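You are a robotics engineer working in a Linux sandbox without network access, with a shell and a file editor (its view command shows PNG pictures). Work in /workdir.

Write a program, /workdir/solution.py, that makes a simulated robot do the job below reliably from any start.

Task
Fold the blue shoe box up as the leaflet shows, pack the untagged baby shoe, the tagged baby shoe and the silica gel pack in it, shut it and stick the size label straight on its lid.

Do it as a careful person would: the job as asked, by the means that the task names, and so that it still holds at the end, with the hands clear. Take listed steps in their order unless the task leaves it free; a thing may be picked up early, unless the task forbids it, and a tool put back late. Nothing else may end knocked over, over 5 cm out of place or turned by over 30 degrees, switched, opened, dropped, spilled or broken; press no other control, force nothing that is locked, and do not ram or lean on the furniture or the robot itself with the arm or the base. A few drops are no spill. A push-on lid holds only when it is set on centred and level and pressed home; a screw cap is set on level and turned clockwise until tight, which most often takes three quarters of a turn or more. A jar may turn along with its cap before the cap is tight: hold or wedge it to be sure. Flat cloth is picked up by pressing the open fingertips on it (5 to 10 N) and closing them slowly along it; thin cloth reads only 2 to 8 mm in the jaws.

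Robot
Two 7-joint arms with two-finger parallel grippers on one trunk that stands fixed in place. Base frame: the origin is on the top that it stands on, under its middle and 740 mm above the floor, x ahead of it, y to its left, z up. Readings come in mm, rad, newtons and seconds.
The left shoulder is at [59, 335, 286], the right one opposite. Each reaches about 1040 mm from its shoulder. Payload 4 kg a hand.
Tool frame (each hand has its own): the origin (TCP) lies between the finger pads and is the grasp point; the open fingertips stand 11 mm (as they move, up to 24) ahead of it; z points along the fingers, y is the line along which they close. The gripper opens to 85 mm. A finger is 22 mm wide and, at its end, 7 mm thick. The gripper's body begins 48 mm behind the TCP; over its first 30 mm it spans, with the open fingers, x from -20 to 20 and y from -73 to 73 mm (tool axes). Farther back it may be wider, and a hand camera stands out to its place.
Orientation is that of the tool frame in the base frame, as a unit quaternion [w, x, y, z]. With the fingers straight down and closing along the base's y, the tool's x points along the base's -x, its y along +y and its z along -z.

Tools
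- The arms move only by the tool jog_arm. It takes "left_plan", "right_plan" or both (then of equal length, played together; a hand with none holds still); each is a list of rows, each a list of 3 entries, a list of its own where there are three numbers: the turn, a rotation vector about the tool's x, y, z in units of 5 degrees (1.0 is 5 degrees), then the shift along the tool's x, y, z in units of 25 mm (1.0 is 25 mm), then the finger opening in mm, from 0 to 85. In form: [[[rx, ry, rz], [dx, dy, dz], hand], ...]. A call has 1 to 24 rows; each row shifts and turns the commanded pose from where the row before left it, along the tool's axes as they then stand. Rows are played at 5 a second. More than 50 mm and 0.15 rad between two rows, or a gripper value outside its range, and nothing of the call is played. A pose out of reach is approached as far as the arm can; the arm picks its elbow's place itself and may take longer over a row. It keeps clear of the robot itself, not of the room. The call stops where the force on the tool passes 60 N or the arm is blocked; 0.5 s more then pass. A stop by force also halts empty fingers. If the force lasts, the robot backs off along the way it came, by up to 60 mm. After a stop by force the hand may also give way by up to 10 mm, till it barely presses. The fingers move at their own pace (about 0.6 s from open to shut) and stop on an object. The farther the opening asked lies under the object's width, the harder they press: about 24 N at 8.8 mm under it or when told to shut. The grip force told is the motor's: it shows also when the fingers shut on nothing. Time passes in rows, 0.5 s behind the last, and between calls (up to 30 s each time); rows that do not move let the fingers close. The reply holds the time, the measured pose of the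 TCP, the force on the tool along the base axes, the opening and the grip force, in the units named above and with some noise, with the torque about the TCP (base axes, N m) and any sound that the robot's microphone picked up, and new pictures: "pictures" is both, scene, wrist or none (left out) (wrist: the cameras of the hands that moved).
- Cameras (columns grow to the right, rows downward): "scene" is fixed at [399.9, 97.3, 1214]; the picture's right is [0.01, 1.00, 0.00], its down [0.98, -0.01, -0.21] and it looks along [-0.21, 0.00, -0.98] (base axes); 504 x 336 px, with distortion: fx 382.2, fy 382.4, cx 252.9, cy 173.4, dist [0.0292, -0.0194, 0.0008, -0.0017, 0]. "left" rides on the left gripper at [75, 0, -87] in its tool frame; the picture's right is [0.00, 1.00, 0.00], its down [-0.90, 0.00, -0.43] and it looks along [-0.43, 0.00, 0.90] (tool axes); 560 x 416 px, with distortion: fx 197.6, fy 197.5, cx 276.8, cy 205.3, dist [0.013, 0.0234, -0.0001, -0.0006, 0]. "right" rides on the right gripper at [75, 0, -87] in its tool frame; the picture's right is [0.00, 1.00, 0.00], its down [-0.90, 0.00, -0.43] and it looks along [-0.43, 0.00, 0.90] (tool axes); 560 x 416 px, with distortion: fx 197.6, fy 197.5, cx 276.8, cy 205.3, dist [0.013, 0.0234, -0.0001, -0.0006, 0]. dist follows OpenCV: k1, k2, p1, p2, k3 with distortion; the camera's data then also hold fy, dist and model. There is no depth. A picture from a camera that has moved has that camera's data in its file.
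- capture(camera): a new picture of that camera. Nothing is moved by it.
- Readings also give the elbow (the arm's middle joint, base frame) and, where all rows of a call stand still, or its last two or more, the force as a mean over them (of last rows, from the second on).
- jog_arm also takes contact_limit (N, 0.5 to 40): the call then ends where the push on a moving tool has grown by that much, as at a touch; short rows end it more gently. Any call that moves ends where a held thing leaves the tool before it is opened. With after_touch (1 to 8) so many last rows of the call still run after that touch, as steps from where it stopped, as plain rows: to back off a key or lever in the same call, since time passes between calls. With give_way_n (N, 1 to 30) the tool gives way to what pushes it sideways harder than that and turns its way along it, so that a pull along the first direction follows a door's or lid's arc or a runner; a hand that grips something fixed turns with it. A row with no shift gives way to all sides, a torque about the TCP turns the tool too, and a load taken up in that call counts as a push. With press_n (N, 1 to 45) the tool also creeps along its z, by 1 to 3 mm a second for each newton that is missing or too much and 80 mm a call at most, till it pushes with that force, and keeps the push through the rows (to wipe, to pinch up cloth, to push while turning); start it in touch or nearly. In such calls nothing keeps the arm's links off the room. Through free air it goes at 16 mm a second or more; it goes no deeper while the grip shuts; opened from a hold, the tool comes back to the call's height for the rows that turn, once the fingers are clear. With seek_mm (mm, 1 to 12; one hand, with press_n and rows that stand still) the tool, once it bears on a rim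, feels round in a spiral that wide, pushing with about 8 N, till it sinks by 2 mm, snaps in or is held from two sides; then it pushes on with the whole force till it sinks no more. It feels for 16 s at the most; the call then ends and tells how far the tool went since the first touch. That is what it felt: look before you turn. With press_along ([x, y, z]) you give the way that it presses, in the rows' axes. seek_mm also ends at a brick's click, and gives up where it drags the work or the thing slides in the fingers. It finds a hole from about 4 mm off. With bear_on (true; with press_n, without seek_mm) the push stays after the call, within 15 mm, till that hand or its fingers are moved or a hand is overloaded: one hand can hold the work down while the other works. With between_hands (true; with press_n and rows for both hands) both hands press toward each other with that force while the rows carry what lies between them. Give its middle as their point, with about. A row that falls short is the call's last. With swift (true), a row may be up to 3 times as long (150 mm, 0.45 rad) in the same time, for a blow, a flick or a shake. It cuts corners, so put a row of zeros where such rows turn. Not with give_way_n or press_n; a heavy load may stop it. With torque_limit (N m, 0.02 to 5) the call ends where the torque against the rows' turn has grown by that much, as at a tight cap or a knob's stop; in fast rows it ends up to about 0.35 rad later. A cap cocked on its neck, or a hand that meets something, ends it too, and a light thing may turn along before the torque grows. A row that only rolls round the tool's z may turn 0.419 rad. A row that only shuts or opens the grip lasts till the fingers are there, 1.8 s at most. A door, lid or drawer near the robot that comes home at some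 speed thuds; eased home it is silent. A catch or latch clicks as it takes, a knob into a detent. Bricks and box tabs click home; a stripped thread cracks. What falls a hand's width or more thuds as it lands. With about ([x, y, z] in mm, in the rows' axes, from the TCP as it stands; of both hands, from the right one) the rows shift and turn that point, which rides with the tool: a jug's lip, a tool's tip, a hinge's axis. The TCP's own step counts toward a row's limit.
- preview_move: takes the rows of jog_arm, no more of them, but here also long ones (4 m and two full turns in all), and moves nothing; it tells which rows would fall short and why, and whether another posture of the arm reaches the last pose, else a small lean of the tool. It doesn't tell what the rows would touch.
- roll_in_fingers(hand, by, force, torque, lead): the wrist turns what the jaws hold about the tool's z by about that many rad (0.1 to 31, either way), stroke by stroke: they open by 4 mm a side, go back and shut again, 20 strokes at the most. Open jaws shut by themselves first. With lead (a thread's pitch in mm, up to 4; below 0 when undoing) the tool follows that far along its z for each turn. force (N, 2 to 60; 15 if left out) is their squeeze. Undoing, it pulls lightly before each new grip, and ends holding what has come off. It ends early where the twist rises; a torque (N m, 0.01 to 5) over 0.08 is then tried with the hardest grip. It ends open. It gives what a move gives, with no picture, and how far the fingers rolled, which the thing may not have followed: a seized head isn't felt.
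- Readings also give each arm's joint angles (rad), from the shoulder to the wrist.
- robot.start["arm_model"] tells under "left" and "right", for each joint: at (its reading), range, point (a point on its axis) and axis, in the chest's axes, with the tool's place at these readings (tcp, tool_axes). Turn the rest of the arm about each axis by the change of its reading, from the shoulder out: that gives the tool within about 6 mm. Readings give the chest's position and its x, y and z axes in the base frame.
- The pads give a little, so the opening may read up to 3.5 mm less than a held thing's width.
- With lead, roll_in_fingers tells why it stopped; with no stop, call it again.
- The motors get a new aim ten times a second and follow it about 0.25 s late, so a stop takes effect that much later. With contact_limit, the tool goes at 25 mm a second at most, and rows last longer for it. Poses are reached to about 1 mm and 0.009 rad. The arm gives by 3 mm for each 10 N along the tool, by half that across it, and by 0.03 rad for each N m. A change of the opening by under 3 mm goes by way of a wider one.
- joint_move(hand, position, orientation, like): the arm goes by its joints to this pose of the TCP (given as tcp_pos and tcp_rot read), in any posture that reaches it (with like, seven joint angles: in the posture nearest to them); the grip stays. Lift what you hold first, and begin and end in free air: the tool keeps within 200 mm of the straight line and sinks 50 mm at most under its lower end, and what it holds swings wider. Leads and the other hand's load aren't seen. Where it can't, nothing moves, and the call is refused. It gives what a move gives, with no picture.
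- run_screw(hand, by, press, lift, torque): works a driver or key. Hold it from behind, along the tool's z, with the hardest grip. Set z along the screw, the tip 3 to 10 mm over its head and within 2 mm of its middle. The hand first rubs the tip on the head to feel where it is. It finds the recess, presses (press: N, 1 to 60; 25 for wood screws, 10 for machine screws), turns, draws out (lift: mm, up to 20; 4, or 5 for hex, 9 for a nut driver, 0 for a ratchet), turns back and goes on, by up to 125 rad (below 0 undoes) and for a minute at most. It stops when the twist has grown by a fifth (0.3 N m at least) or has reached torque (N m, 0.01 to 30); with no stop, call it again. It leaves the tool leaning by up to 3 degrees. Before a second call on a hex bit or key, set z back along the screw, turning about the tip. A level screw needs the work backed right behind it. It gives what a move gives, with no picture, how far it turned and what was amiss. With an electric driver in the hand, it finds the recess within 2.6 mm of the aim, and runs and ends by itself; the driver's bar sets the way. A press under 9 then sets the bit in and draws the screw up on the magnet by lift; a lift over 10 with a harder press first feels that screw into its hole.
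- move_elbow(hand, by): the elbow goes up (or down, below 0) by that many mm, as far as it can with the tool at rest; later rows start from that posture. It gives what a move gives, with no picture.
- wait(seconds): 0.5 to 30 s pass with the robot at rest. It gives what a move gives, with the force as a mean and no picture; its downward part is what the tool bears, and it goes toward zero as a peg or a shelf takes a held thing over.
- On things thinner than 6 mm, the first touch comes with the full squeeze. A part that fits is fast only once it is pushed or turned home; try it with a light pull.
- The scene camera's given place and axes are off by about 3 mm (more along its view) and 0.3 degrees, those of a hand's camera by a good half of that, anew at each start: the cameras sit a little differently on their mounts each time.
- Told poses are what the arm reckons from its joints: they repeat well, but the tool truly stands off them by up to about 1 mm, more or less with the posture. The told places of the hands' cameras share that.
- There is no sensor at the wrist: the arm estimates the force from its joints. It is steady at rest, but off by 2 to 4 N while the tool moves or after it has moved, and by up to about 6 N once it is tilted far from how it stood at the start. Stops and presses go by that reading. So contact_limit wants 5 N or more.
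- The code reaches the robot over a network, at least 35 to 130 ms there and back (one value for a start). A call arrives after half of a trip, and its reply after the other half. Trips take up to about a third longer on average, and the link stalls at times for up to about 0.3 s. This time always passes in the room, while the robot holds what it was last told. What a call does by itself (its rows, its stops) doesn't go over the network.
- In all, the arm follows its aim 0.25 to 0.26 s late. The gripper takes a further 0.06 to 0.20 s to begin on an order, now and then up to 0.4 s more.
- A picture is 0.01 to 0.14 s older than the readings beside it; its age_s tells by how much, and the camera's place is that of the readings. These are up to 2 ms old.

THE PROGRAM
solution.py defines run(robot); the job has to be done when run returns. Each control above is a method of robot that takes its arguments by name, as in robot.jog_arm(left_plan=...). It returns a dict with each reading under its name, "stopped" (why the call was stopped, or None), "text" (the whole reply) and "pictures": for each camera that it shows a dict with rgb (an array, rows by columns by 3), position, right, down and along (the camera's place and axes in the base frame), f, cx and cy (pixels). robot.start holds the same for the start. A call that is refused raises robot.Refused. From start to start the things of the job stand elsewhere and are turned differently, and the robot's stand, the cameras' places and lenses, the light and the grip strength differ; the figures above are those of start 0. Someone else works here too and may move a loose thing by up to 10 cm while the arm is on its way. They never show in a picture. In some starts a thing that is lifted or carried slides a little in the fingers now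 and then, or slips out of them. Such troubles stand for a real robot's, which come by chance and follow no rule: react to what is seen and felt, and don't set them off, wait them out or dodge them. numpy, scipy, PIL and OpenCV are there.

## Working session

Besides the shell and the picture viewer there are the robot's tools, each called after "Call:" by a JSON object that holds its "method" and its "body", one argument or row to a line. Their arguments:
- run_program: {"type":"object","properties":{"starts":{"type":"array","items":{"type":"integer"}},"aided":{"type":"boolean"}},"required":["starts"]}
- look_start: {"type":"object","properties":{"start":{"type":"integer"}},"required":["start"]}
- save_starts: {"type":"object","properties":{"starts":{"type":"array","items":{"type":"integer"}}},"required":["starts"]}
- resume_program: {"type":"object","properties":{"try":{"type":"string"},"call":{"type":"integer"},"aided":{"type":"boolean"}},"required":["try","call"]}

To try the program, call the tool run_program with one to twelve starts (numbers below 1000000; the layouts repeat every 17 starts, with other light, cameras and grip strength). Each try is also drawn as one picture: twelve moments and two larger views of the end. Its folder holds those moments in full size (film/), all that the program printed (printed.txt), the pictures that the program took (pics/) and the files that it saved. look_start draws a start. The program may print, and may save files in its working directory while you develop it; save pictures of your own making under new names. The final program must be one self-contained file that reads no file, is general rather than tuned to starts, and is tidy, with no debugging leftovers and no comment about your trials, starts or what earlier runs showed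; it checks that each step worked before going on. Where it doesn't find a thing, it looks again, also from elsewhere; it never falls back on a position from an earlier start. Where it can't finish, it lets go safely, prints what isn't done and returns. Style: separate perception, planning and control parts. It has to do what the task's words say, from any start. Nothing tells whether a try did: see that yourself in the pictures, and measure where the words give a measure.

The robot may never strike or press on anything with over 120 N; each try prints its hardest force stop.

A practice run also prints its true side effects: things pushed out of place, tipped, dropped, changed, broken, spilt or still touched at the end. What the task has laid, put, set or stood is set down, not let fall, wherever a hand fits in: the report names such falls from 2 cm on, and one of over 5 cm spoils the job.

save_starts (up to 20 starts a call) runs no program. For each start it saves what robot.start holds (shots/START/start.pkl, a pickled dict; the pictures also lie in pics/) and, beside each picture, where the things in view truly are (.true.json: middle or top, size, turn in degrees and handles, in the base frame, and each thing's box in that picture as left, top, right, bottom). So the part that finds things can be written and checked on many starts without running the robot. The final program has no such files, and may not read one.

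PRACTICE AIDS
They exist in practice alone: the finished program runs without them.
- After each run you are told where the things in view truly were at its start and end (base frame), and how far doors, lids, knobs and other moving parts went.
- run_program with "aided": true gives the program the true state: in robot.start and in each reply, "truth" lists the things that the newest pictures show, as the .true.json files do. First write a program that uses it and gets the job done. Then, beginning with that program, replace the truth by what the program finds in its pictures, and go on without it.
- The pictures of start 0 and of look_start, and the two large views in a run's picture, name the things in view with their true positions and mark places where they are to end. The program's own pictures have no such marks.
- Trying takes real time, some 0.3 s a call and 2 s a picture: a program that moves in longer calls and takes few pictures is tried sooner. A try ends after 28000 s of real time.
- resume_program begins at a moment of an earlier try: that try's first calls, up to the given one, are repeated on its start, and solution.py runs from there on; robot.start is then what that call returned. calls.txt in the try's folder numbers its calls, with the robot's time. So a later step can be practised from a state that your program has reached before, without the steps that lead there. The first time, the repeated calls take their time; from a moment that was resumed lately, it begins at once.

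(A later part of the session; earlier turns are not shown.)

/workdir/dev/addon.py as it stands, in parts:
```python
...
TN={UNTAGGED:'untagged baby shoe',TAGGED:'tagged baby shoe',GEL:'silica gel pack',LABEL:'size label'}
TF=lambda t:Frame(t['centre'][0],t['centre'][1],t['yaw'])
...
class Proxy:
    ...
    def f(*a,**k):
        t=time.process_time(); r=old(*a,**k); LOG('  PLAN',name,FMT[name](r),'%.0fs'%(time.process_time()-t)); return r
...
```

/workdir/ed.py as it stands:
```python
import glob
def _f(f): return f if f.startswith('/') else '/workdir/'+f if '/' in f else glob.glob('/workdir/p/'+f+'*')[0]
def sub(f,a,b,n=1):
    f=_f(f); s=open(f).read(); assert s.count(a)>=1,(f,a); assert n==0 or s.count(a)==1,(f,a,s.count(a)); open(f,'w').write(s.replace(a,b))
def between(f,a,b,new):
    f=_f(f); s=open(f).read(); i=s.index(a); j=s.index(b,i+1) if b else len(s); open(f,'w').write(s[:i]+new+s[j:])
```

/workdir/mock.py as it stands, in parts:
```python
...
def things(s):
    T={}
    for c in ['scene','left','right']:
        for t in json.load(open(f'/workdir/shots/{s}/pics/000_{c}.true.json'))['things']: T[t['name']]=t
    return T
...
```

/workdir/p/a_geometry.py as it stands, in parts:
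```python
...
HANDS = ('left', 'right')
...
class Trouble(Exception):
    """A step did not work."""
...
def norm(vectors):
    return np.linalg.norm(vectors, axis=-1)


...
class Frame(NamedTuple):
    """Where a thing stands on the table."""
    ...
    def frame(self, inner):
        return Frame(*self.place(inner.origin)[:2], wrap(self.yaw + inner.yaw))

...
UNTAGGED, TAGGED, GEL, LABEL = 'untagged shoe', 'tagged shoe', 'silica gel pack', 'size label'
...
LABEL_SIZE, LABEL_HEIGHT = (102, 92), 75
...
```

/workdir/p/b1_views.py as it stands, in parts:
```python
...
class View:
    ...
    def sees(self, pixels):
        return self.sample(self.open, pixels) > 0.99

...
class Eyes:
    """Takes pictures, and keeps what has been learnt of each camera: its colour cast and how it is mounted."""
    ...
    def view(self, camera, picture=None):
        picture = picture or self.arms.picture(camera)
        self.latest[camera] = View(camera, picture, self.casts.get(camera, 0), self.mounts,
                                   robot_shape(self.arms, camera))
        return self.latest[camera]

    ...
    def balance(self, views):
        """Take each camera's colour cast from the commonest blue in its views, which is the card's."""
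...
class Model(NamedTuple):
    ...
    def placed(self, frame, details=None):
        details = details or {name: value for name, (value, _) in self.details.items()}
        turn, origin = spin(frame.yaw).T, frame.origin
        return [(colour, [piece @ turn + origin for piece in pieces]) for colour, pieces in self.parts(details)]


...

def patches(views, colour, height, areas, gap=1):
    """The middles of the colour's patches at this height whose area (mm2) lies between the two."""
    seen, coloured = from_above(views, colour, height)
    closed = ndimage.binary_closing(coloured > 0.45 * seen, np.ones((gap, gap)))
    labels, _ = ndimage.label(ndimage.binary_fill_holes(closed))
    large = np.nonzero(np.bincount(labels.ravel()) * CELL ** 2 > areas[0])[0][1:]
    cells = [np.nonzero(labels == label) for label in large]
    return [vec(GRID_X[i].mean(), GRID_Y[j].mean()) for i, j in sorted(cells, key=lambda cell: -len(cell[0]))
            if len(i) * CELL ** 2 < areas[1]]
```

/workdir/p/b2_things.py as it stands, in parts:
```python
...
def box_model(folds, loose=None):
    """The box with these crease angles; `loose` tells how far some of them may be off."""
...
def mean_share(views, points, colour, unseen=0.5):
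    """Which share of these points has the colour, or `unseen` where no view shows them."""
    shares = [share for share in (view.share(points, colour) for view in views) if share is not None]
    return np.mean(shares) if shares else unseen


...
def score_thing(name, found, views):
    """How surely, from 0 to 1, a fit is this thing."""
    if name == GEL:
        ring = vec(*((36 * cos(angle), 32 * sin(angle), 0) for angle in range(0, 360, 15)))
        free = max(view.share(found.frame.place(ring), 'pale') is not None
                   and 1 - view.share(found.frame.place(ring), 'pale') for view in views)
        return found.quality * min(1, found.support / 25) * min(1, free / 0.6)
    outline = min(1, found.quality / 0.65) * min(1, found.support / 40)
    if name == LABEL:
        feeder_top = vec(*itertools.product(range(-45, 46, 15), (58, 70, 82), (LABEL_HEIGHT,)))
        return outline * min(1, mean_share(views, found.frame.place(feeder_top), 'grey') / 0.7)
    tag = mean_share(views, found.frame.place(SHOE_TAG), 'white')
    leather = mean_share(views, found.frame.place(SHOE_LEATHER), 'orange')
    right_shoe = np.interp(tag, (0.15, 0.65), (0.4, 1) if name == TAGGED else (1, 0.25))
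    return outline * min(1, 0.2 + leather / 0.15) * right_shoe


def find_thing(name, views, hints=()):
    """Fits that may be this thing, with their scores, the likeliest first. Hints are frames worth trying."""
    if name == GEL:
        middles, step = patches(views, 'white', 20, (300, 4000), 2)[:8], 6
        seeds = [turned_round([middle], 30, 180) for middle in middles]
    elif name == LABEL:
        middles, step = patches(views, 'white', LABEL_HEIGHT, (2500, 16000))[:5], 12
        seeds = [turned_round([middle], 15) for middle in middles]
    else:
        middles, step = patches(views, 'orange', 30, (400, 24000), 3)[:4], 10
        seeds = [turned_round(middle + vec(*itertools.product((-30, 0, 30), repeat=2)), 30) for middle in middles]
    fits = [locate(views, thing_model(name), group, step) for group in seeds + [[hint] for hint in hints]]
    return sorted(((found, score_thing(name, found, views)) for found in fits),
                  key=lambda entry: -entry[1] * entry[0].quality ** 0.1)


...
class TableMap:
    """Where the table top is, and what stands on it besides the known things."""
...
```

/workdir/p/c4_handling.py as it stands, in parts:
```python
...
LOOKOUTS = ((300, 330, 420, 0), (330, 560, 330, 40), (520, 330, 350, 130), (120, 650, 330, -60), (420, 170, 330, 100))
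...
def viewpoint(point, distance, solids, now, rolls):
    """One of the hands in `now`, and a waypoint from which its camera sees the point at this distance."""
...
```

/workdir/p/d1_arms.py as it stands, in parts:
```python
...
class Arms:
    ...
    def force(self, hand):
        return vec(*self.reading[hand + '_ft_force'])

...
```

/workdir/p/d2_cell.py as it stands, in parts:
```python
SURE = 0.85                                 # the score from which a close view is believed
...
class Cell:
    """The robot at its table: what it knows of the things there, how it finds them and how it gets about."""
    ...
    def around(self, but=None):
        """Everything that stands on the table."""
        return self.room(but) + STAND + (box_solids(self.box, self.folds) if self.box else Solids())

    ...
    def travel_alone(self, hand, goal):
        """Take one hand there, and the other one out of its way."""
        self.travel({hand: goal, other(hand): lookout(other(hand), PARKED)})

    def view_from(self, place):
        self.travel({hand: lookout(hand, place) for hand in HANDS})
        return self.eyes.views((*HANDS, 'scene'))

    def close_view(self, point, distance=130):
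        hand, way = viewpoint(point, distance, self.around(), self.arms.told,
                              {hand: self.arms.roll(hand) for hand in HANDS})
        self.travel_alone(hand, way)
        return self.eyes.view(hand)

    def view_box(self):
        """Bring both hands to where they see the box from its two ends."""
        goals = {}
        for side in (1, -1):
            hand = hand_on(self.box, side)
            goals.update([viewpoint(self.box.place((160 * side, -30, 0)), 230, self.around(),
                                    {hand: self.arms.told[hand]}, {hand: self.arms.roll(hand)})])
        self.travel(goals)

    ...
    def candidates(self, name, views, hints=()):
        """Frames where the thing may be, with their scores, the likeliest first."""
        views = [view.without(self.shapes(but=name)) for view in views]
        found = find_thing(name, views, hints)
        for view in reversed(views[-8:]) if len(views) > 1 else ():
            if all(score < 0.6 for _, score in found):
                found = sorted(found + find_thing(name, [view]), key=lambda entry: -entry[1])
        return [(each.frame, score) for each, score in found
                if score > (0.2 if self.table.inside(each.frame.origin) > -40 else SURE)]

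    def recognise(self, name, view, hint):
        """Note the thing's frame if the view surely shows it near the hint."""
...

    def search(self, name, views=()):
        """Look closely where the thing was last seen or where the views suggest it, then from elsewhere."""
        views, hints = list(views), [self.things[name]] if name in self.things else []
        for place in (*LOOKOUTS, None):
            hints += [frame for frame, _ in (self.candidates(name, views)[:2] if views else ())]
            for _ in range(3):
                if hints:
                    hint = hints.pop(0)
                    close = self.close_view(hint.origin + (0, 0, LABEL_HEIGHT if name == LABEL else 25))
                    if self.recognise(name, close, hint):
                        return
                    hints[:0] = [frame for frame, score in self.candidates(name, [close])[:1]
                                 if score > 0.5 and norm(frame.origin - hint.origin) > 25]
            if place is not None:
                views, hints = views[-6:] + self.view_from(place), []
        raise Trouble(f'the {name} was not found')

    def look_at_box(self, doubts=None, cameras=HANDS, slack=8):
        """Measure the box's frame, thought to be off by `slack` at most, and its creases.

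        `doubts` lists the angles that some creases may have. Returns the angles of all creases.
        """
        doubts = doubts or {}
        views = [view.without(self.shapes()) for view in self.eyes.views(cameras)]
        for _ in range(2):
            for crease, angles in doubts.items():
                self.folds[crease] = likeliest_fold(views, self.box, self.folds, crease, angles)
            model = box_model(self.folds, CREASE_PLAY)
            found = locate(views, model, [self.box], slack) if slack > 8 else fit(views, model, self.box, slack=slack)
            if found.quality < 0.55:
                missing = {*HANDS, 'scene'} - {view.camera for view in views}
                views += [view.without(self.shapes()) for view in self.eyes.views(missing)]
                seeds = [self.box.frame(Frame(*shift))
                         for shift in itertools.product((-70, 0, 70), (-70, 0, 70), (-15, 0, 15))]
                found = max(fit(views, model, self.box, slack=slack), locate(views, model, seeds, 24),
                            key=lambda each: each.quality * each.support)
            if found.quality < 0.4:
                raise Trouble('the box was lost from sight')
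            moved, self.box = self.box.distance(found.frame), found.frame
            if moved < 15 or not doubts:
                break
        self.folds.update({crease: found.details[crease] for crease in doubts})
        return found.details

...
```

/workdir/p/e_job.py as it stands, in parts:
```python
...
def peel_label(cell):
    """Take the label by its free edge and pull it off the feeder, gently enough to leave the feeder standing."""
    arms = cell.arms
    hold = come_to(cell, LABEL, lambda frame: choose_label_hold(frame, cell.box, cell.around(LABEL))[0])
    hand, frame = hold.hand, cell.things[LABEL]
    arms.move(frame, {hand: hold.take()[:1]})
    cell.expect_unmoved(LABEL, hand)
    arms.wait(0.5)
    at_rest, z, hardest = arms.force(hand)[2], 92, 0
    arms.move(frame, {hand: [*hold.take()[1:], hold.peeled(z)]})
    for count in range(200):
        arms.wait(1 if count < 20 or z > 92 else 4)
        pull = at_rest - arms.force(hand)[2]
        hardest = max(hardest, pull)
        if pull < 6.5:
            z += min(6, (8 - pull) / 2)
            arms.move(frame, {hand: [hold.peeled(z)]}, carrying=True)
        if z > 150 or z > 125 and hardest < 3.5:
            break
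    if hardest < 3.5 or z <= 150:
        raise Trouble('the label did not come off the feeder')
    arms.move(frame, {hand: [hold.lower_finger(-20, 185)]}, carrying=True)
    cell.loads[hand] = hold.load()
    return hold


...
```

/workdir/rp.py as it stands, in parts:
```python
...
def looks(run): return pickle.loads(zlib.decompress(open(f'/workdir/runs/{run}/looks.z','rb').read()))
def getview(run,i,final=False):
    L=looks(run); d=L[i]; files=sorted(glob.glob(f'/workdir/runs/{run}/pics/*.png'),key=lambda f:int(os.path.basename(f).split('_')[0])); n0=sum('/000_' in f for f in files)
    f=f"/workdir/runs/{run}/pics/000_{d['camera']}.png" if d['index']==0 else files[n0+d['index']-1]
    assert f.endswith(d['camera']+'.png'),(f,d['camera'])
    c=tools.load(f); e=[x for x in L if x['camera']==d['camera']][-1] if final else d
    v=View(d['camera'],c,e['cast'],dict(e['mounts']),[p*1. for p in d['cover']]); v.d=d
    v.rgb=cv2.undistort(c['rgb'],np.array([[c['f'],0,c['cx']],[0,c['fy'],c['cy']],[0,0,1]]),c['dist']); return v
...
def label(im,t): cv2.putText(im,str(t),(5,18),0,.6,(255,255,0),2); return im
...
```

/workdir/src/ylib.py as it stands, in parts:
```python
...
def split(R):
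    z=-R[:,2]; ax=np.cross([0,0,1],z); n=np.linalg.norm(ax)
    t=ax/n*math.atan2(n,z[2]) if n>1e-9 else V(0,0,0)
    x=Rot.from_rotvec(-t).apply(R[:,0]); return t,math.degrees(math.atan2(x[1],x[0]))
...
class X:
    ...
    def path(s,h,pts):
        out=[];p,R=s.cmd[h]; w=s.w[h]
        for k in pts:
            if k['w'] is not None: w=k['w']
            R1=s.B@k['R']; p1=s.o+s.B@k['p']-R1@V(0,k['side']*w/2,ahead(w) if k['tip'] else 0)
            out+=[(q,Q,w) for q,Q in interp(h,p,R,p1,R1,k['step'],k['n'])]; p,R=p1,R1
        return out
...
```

View /workdir/v/a.png

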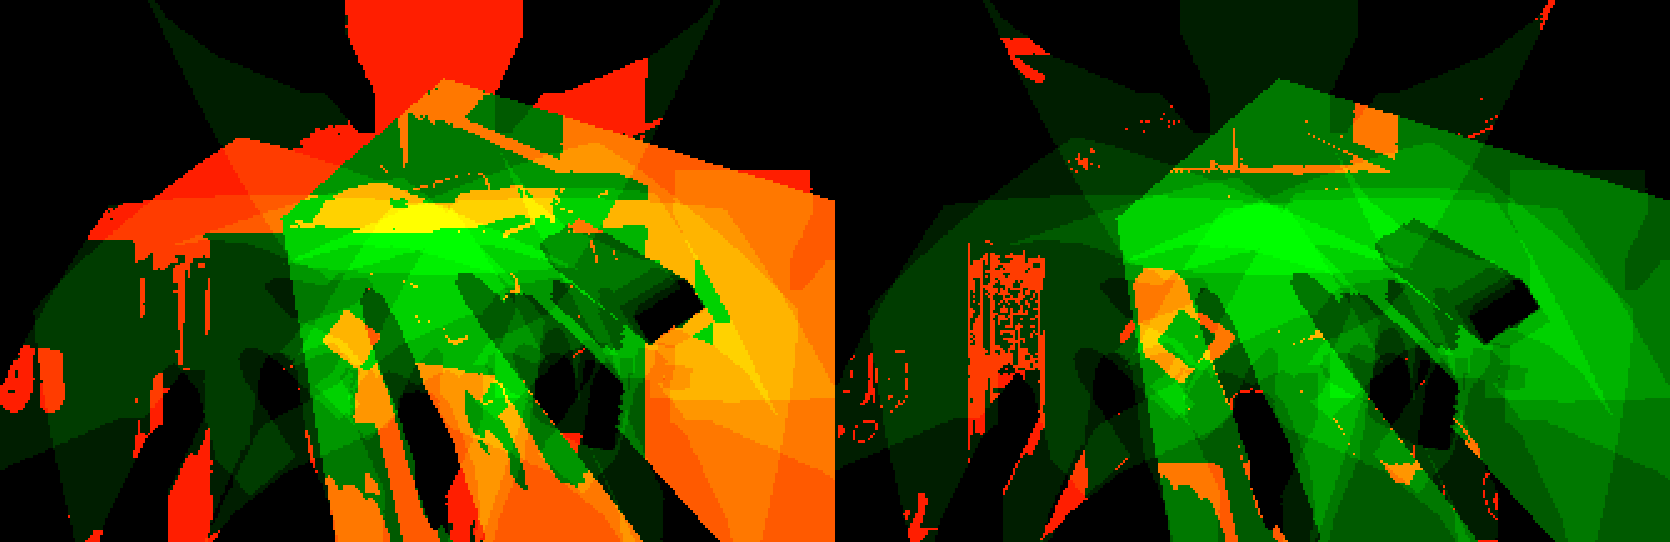

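```bash
cd /workdir; cp -r p p_070; python - <<'E'
from ed import *
sub('b1','''def patches(views, colour, height, areas, gap=1):
    """The middles of the colour's patches at this height whose area (mm2) lies between the two."""
''','''def patches(views, colour, height, areas, gap=1, trim=0):
    """The middles of the colour's patches at this height whose area (mm2) lies between the two.

    Gaps of `gap` cells are closed; then `trim` cells are taken off all round, which parts patches that touch.
    """
''')
sub('b1',"    labels, _ = ndimage.label(ndimage.binary_fill_holes(closed))\n","    labels, _ = ndimage.label(ndimage.distance_transform_edt(ndimage.binary_fill_holes(closed)) > trim)\n")
sub('b2',"""        middles, step = patches(views, 'white', LABEL_HEIGHT, (2500, 16000))[:5], 12
""","""        middles, step = patches(views, 'white', LABEL_HEIGHT, (1000, 5000), trim=4)[:3], 12
        middles += [middle for middle in patches(views, 'white', LABEL_HEIGHT, (2500, 16000))[:5]
                    if all(norm(middle - known) > 20 for known in middles)]
""")
sub('b2',"""        return outline * min(1, mean_share(views, found.frame.place(feeder_top), 'grey') / 0.7)
""","""        grey = mean_share(views, found.frame.place(feeder_top), 'grey', unseen=max(0.35, found.quality - 0.28))
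        return outline * min(1, grey / 0.7)
""")
sub('d2',"if all(score < 0.6 for _, score in found):","if all(score < SURE for _, score in found):")
between('d2',"    def close_view(self","    def view_box",'''    def close_view(self, point, distance=130, roll=None):
        """A view of the point from near by, with the wrist rolled about as it is or as given."""
        rolls = {hand: self.arms.roll(hand) if roll is None else roll for hand in HANDS}
        hand, way = viewpoint(point, distance, self.around(), self.arms.told, rolls)
        self.travel_alone(hand, way)
        return self.eyes.view(hand)

''')
between('d2',"    def search(self","    def look_at_box",'''    def search(self, name, views=()):
        """Look closely where the thing was last seen or where the views suggest it, then from elsewhere."""
        def tries(frame):
            return sum(norm(frame.origin - each.origin) < 40 for each in tried)

        views, hints, tried = list(views), [(self.things[name], 0.5)] if name in self.things else [], []
        for place in (*LOOKOUTS, None):
            hints += self.candidates(name, views) if views else []
            for _ in range(3):
                promise, hint = max(((score - 0.3 * tries(frame), frame) for frame, score in hints), default=(0, None))
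                if promise < 0.3:
                    break
                roll = (None, 90, -90)[tries(hint) % 3]
                tried.append(hint)
                with suppress(OutOfReach):
                    close = self.close_view(hint.origin + (0, 0, LABEL_HEIGHT if name == LABEL else 25), roll=roll)
                    if self.recognise(name, close, hint):
                        return
                    hints += [(frame, score) for frame, score in self.candidates(name, [close])[:1] if score > 0.5]
            if place is not None:
                views, hints = views[-6:] + self.view_from(place), []
        raise Trouble(f'the {name} was not found')

''')
sub('e_',"    at_rest, z, hardest = arms.force(hand)[2], 92, 0\n","    at_rest, z, hardest = np.clip(arms.force(hand)[2], -4, 3), 92, 0\n")
sub('e_',"""        pull = at_rest - arms.force(hand)[2]
""","""        pull = at_rest - arms.force(hand)[2] - max(0, count - 70) / 35      # a pull that never fades is an offset
""")
E
cat > /tmp/reg.py <<'E'
import sys; sys.path.insert(0,'/workdir')
from rp import *
import re
runs=sorted(os.path.basename(d) for p in ('070','069','067','064','063') for d in glob.glob(f'/workdir/runs/{p}_*'))[::-1][int(sys.argv[1])::2]
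for run in runs:
    log=open(f'/workdir/runs/{run}/log.txt').read().split('== 1 ')[0]; sees=re.findall(r'SEE#(\d+) ([a-z ]+) (True|False)',log)
    if not sees: continue
    n=int(sees[0][0]); d=looks(run)[n]; c=Cell.__new__(Cell); c.box=Frame(*d['box']); c.things={}; c.packed={}; c.loads={}; c.folds={}
    V=[getview(run,k) for k in range(n)]
    for v in V: v.mounts=dict(d['mounts'])
    E=Eyes(None); E.balance(V); c.table=TableMap(V,box_model({}).placed(c.box)[0][1]); out=[]
    for name in (UNTAGGED,TAGGED,GEL,LABEL):
        t=time.process_time(); C=c.candidates(name,V); t=time.process_time()-t
        i=[int(k) for k,nm,ok in sees if nm==name]; tr=looks(run)[i[-1]]['truth'].get(TN[name]) if i else None
        if not tr: continue
        T=TF(tr); good=[k for k,(f,s) in enumerate(C) if norm(f.origin-T.origin)<25]; bad=[s for f,s in C if norm(f.origin-T.origin)>=25]
        close=c.candidates(name,[getview(run,i[-1])],[T])
        out.append('%s%s rank%s %.2f/%.2f %.0fs close%.2f n%d'%('' if good and good[0]==0 else '***',name[:4],good[:1],C[good[0]][1] if good else 0,max(bad,default=0),t,close[0][1] if close else 0,len(i))); c.things[name]=T
    print(run,' | '.join(out),flush=True)
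E
export OMP_NUM_THREADS=1 OPENBLAS_NUM_THREADS=1; (timeout 280 python /tmp/reg.py 0 > /tmp/r0.txt 2>&1 & timeout 280 python /tmp/reg.py 1 > /tmp/r1.txt 2>&1; wait); cat /tmp/r0.txt /tmp/r1.txt | sed 's/ rank//g; s/_start/ /' | cut -c1-190
```

```text
070 134 unta[0] 1.00/0.26 8s close1.00 n1 | tagg[0] 0.96/0.00 6s close1.00 n1 | sili[0] 1.00/0.00 5s close1.00 n1 | size[0] 1.00/0.71 13s close1.00 n1
070 129 unta[0] 1.00/0.48 6s close1.00 n1 | tagg[0] 1.00/0.00 1s close1.00 n1 | sili[0] 0.98/0.22 8s close1.00 n1 | size[0] 1.00/0.00 12s close1.00 n1
070 126 unta[0] 1.00/0.44 4s close1.00 n1 | tagg[0] 0.85/0.00 2s close1.00 n1 | sili[0] 1.00/0.00 5s close1.00 n1 | size[0] 1.00/0.42 4s close1.00 n1
070 124 unta[0] 1.00/0.67 10s close1.00 n1 | tagg[0] 1.00/0.00 5s close1.00 n1 | sili[0] 0.98/0.00 8s close1.00 n1 | size[0] 1.00/0.27 10s close1.00 n1
070 122 unta[0] 1.00/0.25 8s close1.00 n1 | tagg[0] 1.00/0.00 3s close1.00 n1 | sili[0] 0.68/0.34 6s close1.00 n1 | size[0] 1.00/0.59 8s close0.00 n1
070 120 unta[0] 1.00/0.43 4s close1.00 n1 | tagg[0] 0.86/0.00 1s close1.00 n1 | sili[0] 1.00/0.30 5s close1.00 n1 | size[0] 1.00/0.00 9s close1.00 n1
069 118 unta[0] 1.00/0.72 3s close1.00 n1 | tagg[0] 0.84/0.00 2s close1.00 n1 | sili[0] 1.00/0.30 4s close1.00 n1 | size[0] 1.00/0.85 6s close1.00 n1
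069 115 unta[0] 1.00/0.25 3s close1.00 n1 | tagg[0] 1.00/0.00 2s close1.00 n1 | sili[0] 0.98/0.35 4s close1.00 n1 | size[0] 1.00/0.26 9s close1.00 n1
069 113 unta[0] 1.00/0.25 4s close1.00 n1 | tagg[0] 1.00/0.00 3s close1.00 n1 | sili[0] 1.00/0.42 6s close1.00 n1 | size[0] 1.00/0.21 3s close1.00 n1
069 111 unta[0] 1.00/0.25 4s close1.00 n1 | tagg[0] 1.00/0.00 3s close1.00 n1 | sili[0] 1.00/0.37 5s close1.00 n1 | size[0] 1.00/0.47 5s close1.00 n1
069 107 unta[0] 1.00/0.67 7s close1.00 n1 | tagg[0] 1.00/0.00 4s close1.00 n1 | sili[0] 0.99/0.00 4s close1.00 n1 | size[0] 1.00/0.44 3s close1.00 n1
070 133 unta[0] 1.00/0.25 8s close1.00 n1 | tagg[0] 1.00/0.00 4s close1.00 n1 | sili[0] 1.00/0.26 7s close1.00 n1 | size[0] 1.00/0.42 12s close1.00 n1
070 127 unta[0] 1.00/0.00 2s close1.00 n1 | tagg[0] 1.00/0.00 2s close1.00 n1 | sili[0] 1.00/0.40 9s close1.00 n1 | size[0] 1.00/0.40 9s close1.00 n1
070 125 unta[0] 1.00/0.25 5s close1.00 n1 | tagg[0] 1.00/0.00 3s close1.00 n1 | sili[0] 0.99/0.34 5s close1.00 n1 | size[0] 1.00/0.30 5s close1.00 n1
070 123 unta[0] 1.00/0.00 3s close1.00 n1 | tagg[0] 0.85/0.00 1s close1.00 n1 | sili[0] 0.98/0.47 5s close1.00 n1 | size[0] 1.00/0.27 7s close1.00 n1
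070 121 unta[0] 1.00/0.23 7s close1.00 n1 | tagg[0] 1.00/0.00 6s close1.00 n1 | sili[0] 1.00/0.34 7s close1.00 n1 | size[0] 1.00/0.00 9s close1.00 n1
070 119 unta[0] 1.00/0.25 2s close1.00 n1 | tagg[0] 1.00/0.00 1s close1.00 n1 | sili[0] 1.00/0.22 5s close1.00 n1 | size[0] 1.00/0.26 13s close1.00 n1
069 116 unta[0] 1.00/0.25 4s close1.00 n1 | tagg[0] 0.99/0.00 2s close1.00 n1 | ***sili[] 0.00/0.29 5s close1.00 n9 | size[0] 1.00/0.00 5s close1.00 n1
069 114 unta[0] 0.92/0.55 3s close1.00 n1 | tagg[0] 1.00/0.00 1s close1.00 n1 | sili[0] 0.95/0.00 5s close1.00 n1 | size[0] 1.00/0.26 7s close1.00 n1
069 112 unta[0] 1.00/0.45 5s close1.00 n1 | tagg[0] 1.00/0.00 4s close1.00 n1 | sili[0] 1.00/0.42 5s close1.00 n1 | size[0] 1.00/0.00 7s close1.00 n1
069 110 unta[0] 1.00/0.42 3s close1.00 n1 | tagg[0] 0.87/0.00 2s close1.00 n1 | sili[0] 0.98/0.22 5s close1.00 n1 | size[0] 1.00/0.30 4s close1.00 n1
069 104 unta[0] 1.00/0.25 4s close1.00 n1 | tagg[0] 1.00/0.00 3s close1.00 n1 | sili[0] 1.00/0.22 4s close1.00 n1 | size[0] 1.00/0.00 4s close1.00 n1
069 102 unta[0] 1.00/0.25 3s close1.00 n1 | tagg[0] 1.00/0.00 2s close1.00 n1 | sili[0] 1.00/0.26 5s close1.00 n1 | size[0] 1.00/0.00 4s close1.00 n1
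```

```bash
cd /workdir; ls; wc -l p/*; grep -n "def search" -A75 p/d2_cell.py | head -150
```

```text
build.py
dev
e1.py
e2.py
ed.py
final_check.py
geo.py
lay.py
mk.py
mock.py
mounts.pkl
mtest.py
p
p_061
p_062
p_062pre
p_063
p_064
p_067
p_069
p_070
p_070pre
pics
ptest.py
rp.py
runs
shots
show.sh
solution.py
src
start0
t1.py
t2.py
t3.py
t4.py
t5.py
tables.pkl
tools.py
top.py
unused.py
v
wrap.py
   340 p/a_geometry.py
   307 p/b1_views.py
   182 p/b2_things.py
   141 p/c1_room.py
   266 p/c2_scripts.py
   237 p/c3_places.py
   340 p/c4_handling.py
   146 p/d1_arms.py
   263 p/d2_cell.py
    55 p/d3_crew.py
   544 p/e_job.py
  2821 total
183:    def search(self, name, views=()):
184-        """Look closely where the thing was last seen or where the views suggest it, then from elsewhere."""
185-        def tries(frame):
186-            return sum(norm(frame.origin - each.origin) < 40 for each in tried)
187-
188-        views, hints, tried = list(views), [(self.things[name], 0.5)] if name in self.things else [], []
189-        for place in (*LOOKOUTS, None):
190-            hints += self.candidates(name, views) if views else []
191-            for _ in range(3):
192-                promise, hint = max(((score - 0.3 * tries(frame), frame) for frame, score in hints), default=(0, None))
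193-                if promise < 0.3:
194-                    break
195-                roll = (None, 90, -90)[tries(hint) % 3]
196-                tried.append(hint)
197-                with suppress(OutOfReach):
198-                    close = self.close_view(hint.origin + (0, 0, LABEL_HEIGHT if name == LABEL else 25), roll=roll)
199-                    if self.recognise(name, close, hint):
200-                        return
201-                    hints += [(frame, score) for frame, score in self.candidates(name, [close])[:1] if score > 0.5]
202-            if place is not None:
203-                views, hints = views[-6:] + self.view_from(place), []
204-        raise Trouble(f'the {name} was not found')
205-
206-    def look_at_box(self, doubts=None, cameras=HANDS, slack=8):
207-        """Measure the box's frame, thought to be off by `slack` at most, and its creases.
208-
209-        `doubts` lists the angles that some creases may have. Returns the angles of all creases.
210-        """
211-        doubts = doubts or {}
212-        views = [view.without(self.shapes()) for view in self.eyes.views(cameras)]
213-        for _ in range(2):
214-            for crease, angles in doubts.items():
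215-                self.folds[crease] = likeliest_fold(views, self.box, self.folds, crease, angles)
216-            model = box_model(self.folds, CREASE_PLAY)
217-            found = locate(views, model, [self.box], slack) if slack > 8 else fit(views, model, self.box, slack=slack)
218-            if found.quality < 0.55:
219-                missing = {*HANDS, 'scene'} - {view.camera for view in views}
220-                views += [view.without(self.shapes()) for view in self.eyes.views(missing)]
221-                seeds = [self.box.frame(Frame(*shift))
222-                         for shift in itertools.product((-70, 0, 70), (-70, 0, 70), (-15, 0, 15))]
223-                found = max(fit(views, model, self.box, slack=slack), locate(views, model, seeds, 24),
224-                            key=lambda each: each.quality * each.support)
225-            if found.quality < 0.4:
226-                raise Trouble('the box was lost from sight')
227-            moved, self.box = self.box.distance(found.frame), found.frame
228-            if moved < 15 or not doubts:
229-                break
230-        self.folds.update({crease: found.details[crease] for crease in doubts})
231-        return found.details
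232-
233-    def look_at_front_ear(self, hand, side, doubts=None):
234-        self.look_at_box(doubts)
235-        angle = self.folds['front ear', side] = front_ear_fold(self.eyes.latest[hand], self.box, side)
236-        return angle
237-
238-    def look_at_label(self, hand, frame, hold):
239-        """How the label has shifted in the fingers, which hold it over this frame."""
240-        way = self.arms.measured(hand)
241-        model = held_label_model(frame.local(way.p + way.R[:, 2] * fingertip(0)), 90 - hold.tilt, LABEL_GRIP)
242-        views = self.eyes.views((other(hand), 'scene'))
243-        starts = [Model(model.parts, {**model.details, 'yaw': (yaw, 10), 'y': (y, 6)}) for yaw in (0, -14, 14)
244-                  for y in (0, 7)]
245-        found = max((fit(views, start, frame, slack=0.01) for start in starts), key=lambda each: each.quality)
246-        if found.quality < 0.35:
247-            raise Slipped('the label is not in the fingers')
248-        return Frame(*(found.details[name] for name in ('x', 'y', 'yaw')))
249-
250-    def let_go(self, hands=HANDS):
251-        """Set down what is carried, open the fingers, at first only a little, and take the hands back along them."""
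252-        for hand in hands:
253-            if self.loads.pop(hand, None) and self.arms.width(hand) > max(4, self.arms.told[hand].width + 2):
254-                way = self.arms.measured(hand)
255-                with suppress(Trouble):
256-                    self.arms.move(BASE, {hand: [way.shifted((0, 0, 30 - way.p[2]), step=12)]}, touch=10)
257-            way = self.arms.measured(hand, min(85., self.arms.width(hand) + 18))
258-            if way.p[2] < 280:
```

```bash
cd /workdir; sed -n 1,182p p/d2_cell.py; cat build.py
```

```text
SURE = 0.85                                 # the score from which a close view is believed
CREASE_PLAY = {name: 5 if 'ear' in name[0] else 3 for name in PANELS if name != 'floor'}


class Cell:
    """The robot at its table: what it knows of the things there, how it finds them and how it gets about."""

    def __init__(self, robot):
        self.arms = Arms(robot)
        self.eyes = Eyes(self.arms)
        self.box, self.folds = None, {}
        self.things = {}                    # the frames of those that are still on the table
        self.packed = {}                    # the frames, in the box's frame, of those that lie in it
        self.loads = {}                     # spheres (tool frame) round what a hand carries
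        self.table = None

    def room(self, but=None):
        return room_amid({**self.things, but: None}, self.table)

    def around(self, but=None):
        """Everything that stands on the table."""
        return self.room(but) + STAND + (box_solids(self.box, self.folds) if self.box else Solids())

    def arm(self, hand, way=None):
        """The solids of an arm as it stands, or as it will at a waypoint."""
        return arm_solids(hand, way) if way else arm_solids(hand, self.arms.told[hand], self.arms.elbow(hand))

    def routes_to(self, hand, goal, other_arm):
        return routes(hand, self.arms.told[hand], self.arms.roll(hand), goal, self.around() + TABLE_TOP, other_arm,
                      self.loads.get(hand))

    def open_route(self, hand, goal, onward=()):
        """The first of the better routes that the robot can follow, with the waypoints after it, or None."""
        choices = self.routes_to(hand, goal, self.arm(other(hand)))
        least, path = next(choices)
        for cost, path in itertools.chain([(least, path)], itertools.islice(choices, 5)):
            if cost < least + 50 and self.arms.can_follow(hand, path + list(onward)):
                return path
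        return None

    def travel(self, goals):
        """Take the hands through free air to these waypoints.

        An arm that is wound up is first set right. If one falls short, the other one goes first; failing that,
        both begin afresh.
        """
        for hand in goals:
            if self.arms.wound_up(hand) and hand not in self.loads:
                self.begin_afresh(hand)
        try:
            return self._travel(goals)
        except OutOfReach as trouble:
            order = sorted(goals, key=lambda hand: hand == trouble.hand)
        try:
            for hand in order:
                self._travel({hand: goals[hand]})
        except OutOfReach:
            for hand in order[::-1]:
                self.begin_afresh(hand)
            self._travel(goals)

    def begin_afresh(self, hand):
        parked = lookout(hand, PARKED)._replace(width=self.arms.told[hand].width)
        with suppress(OutOfReach):
            self._travel({hand: parked})
        self.arms.unwind(hand, parked)

    def _travel(self, goals):
        """The hands go together where they cannot meet, else in the better order."""
        def cost(order):
            one, two = order
            return (next(self.routes_to(one, goals[one], self.arm(two)))[0]
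                    + 2 * short(75, gap_between({one: [goals[one]], two: [self.arms.told[two]]}))
                    + next(self.routes_to(two, goals[two], self.arm(one, goals[one])))[0])

        order = list(goals)
        if len(goals) == 2:
            paths = {hand: next(self.routes_to(hand, goal, Solids()))[1] for hand, goal in goals.items()}
            ends = [gap_between({hand: [ways[hand]] for hand in HANDS}) - 2 for ways in (self.arms.told, goals)]
            if gap_between(paths) > min(60, *ends):
                return self.fly(paths)
            order = min(itertools.permutations(goals), key=cost)
        for hand in order:
            path = next(self.routes_to(hand, goals[hand], self.arm(other(hand))))[1]
            if not self.arms.can_follow(hand, path):
                path = self.open_route(hand, goals[hand]) or path
            self.fly({hand: path})

    def fly(self, paths):
        """Play paths that end in free air."""
        self.arms.play(paths, carrying=any(hand in self.loads for hand in paths))
        for hand in paths:
            self.arms.true_up(hand)

    def travel_alone(self, hand, goal):
        """Take one hand there, and the other one out of its way."""
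        self.travel({hand: goal, other(hand): lookout(other(hand), PARKED)})

    def view_from(self, place):
        self.travel({hand: lookout(hand, place) for hand in HANDS})
        return self.eyes.views((*HANDS, 'scene'))

    def close_view(self, point, distance=130, roll=None):
        """A view of the point from near by, with the wrist rolled about as it is or as given."""
        rolls = {hand: self.arms.roll(hand) if roll is None else roll for hand in HANDS}
        hand, way = viewpoint(point, distance, self.around(), self.arms.told, rolls)
        self.travel_alone(hand, way)
        return self.eyes.view(hand)

    def view_box(self):
        """Bring both hands to where they see the box from its two ends."""
        goals = {}
        for side in (1, -1):
            hand = hand_on(self.box, side)
            goals.update([viewpoint(self.box.place((160 * side, -30, 0)), 230, self.around(),
                                    {hand: self.arms.told[hand]}, {hand: self.arms.roll(hand)})])
        self.travel(goals)

    def shapes(self, but=None):
        """Convex pieces that cover the things found so far."""
        frames = {**self.things, **{name: self.box.frame(slot) for name, slot in self.packed.items()}}
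        pieces = [piece for name, frame in frames.items() if name != but for piece in thing_shape(name, frame)]
        for hand, (middles, radii) in self.loads.items():
            way = self.arms.measured(hand)
            pieces += [capsule(middle, middle, radius + 8) for middle, radius in zip(middles @ way.R.T + way.p, radii)]
        return pieces

    def survey(self, first_pictures):
        """Find the blank, the things and the table, and calibrate the hands' cameras on the blank."""
        views = [self.eyes.view(camera, picture) for camera, picture in first_pictures.items()]
        for count, place in enumerate(LOOKOUTS):
            views += self.view_from(place)
            self.eyes.balance(views)
            blank = find_blank(views) if count else None
            if blank:
                break
        else:
            raise Trouble('the flat box was not found')
        self.box = blank.frame
        blank = box_model({}).placed(self.box)[0][1]
        self.table = TableMap(views, blank)
        self.view_box()
        views += self.eyes.views(HANDS)
        self.eyes.balance(views)
        self.box = fit(views, box_model({}), self.box, calibrate=(*HANDS, 'scene')).frame
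        for name in (UNTAGGED, TAGGED, GEL, LABEL):
            self.search(name, views)
        self.table = TableMap(views, blank + self.shapes())

    def candidates(self, name, views, hints=()):
        """Frames where the thing may be, with their scores, the likeliest first."""
        views = [view.without(self.shapes(but=name)) for view in views]
        found = find_thing(name, views, hints)
        for view in reversed(views[-8:]) if len(views) > 1 else ():
            if all(score < SURE for _, score in found):
                found = sorted(found + find_thing(name, [view]), key=lambda entry: -entry[1])
        return [(each.frame, score) for each, score in found
                if score > (0.2 if self.table.inside(each.frame.origin) > -40 else SURE)]

    def recognise(self, name, view, hint):
        """Note the thing's frame if the view surely shows it near the hint."""
        for frame, score in self.candidates(name, [view], [hint]):
            if score > SURE and norm(frame.origin - hint.origin) < 130:
                turned = name == GEL and abs(wrap(frame.yaw - hint.yaw)) > 90
                self.things[name] = frame.frame(Frame(0, 0, 180 * turned))
                return True
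        return False

    def expect_unmoved(self, name, hand):
        """A last look, from just before the thing."""
        found = fit([self.eyes.view(hand)], thing_model(name), self.things[name], slack=8)
        if found.quality < 0.45 or norm(found.frame.origin - self.things[name].origin) > 10:
            raise Trouble(f'the {name} is no longer where it was')

    def expect_packed(self, name, grasp):
        frame = self.box.frame(grasp.slot)
        if not (lies_in_box(name, frame, self.eyes.view(grasp.hand))
                or lies_in_box(name, frame, self.close_view(frame.origin + (0, 0, 25), 200))):
            raise Trouble(f'the {name} is not seen in the box')

import sys,os,base64,pickle,zlib,argparse
a=argparse.ArgumentParser(); a.add_argument('--final',action='store_true'); a.add_argument('--assist',action='store_true'); a.add_argument('--noretry',action='store_true')
a.add_argument('--run'); a.add_argument('--first',type=int,default=0); a.add_argument('--last',type=int,default=10); a.add_argument('--extra'); a.add_argument('--out',default='solution.py'); a=a.parse_args()
src=''.join(open('/workdir/p/'+f).read().strip('\n')+'\n\n\n' for f in sorted(os.listdir('/workdir/p')) if f.endswith('.py')).rstrip('\n')+'\n'
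if not a.final:
    st=None
    if a.run:
        z=open(f'/workdir/runs/{a.run}/state{a.first}.z','rb').read(); st=base64.b64encode(z).decode(); print('resume',a.run,'call',pickle.loads(zlib.decompress(z))['n'])
    src+=f'\nASSIST={a.assist}; RETRY={not a.noretry}; FIRST={a.first}; LAST={a.last}; STATE={st!r}\n'+open('/workdir/dev/addon.py').read()+(open(a.extra).read() if a.extra else '')
compile(src,'s','exec'); open('/workdir/'+a.out,'w').write(src); print(len(src.split('\n')),'lines')
```

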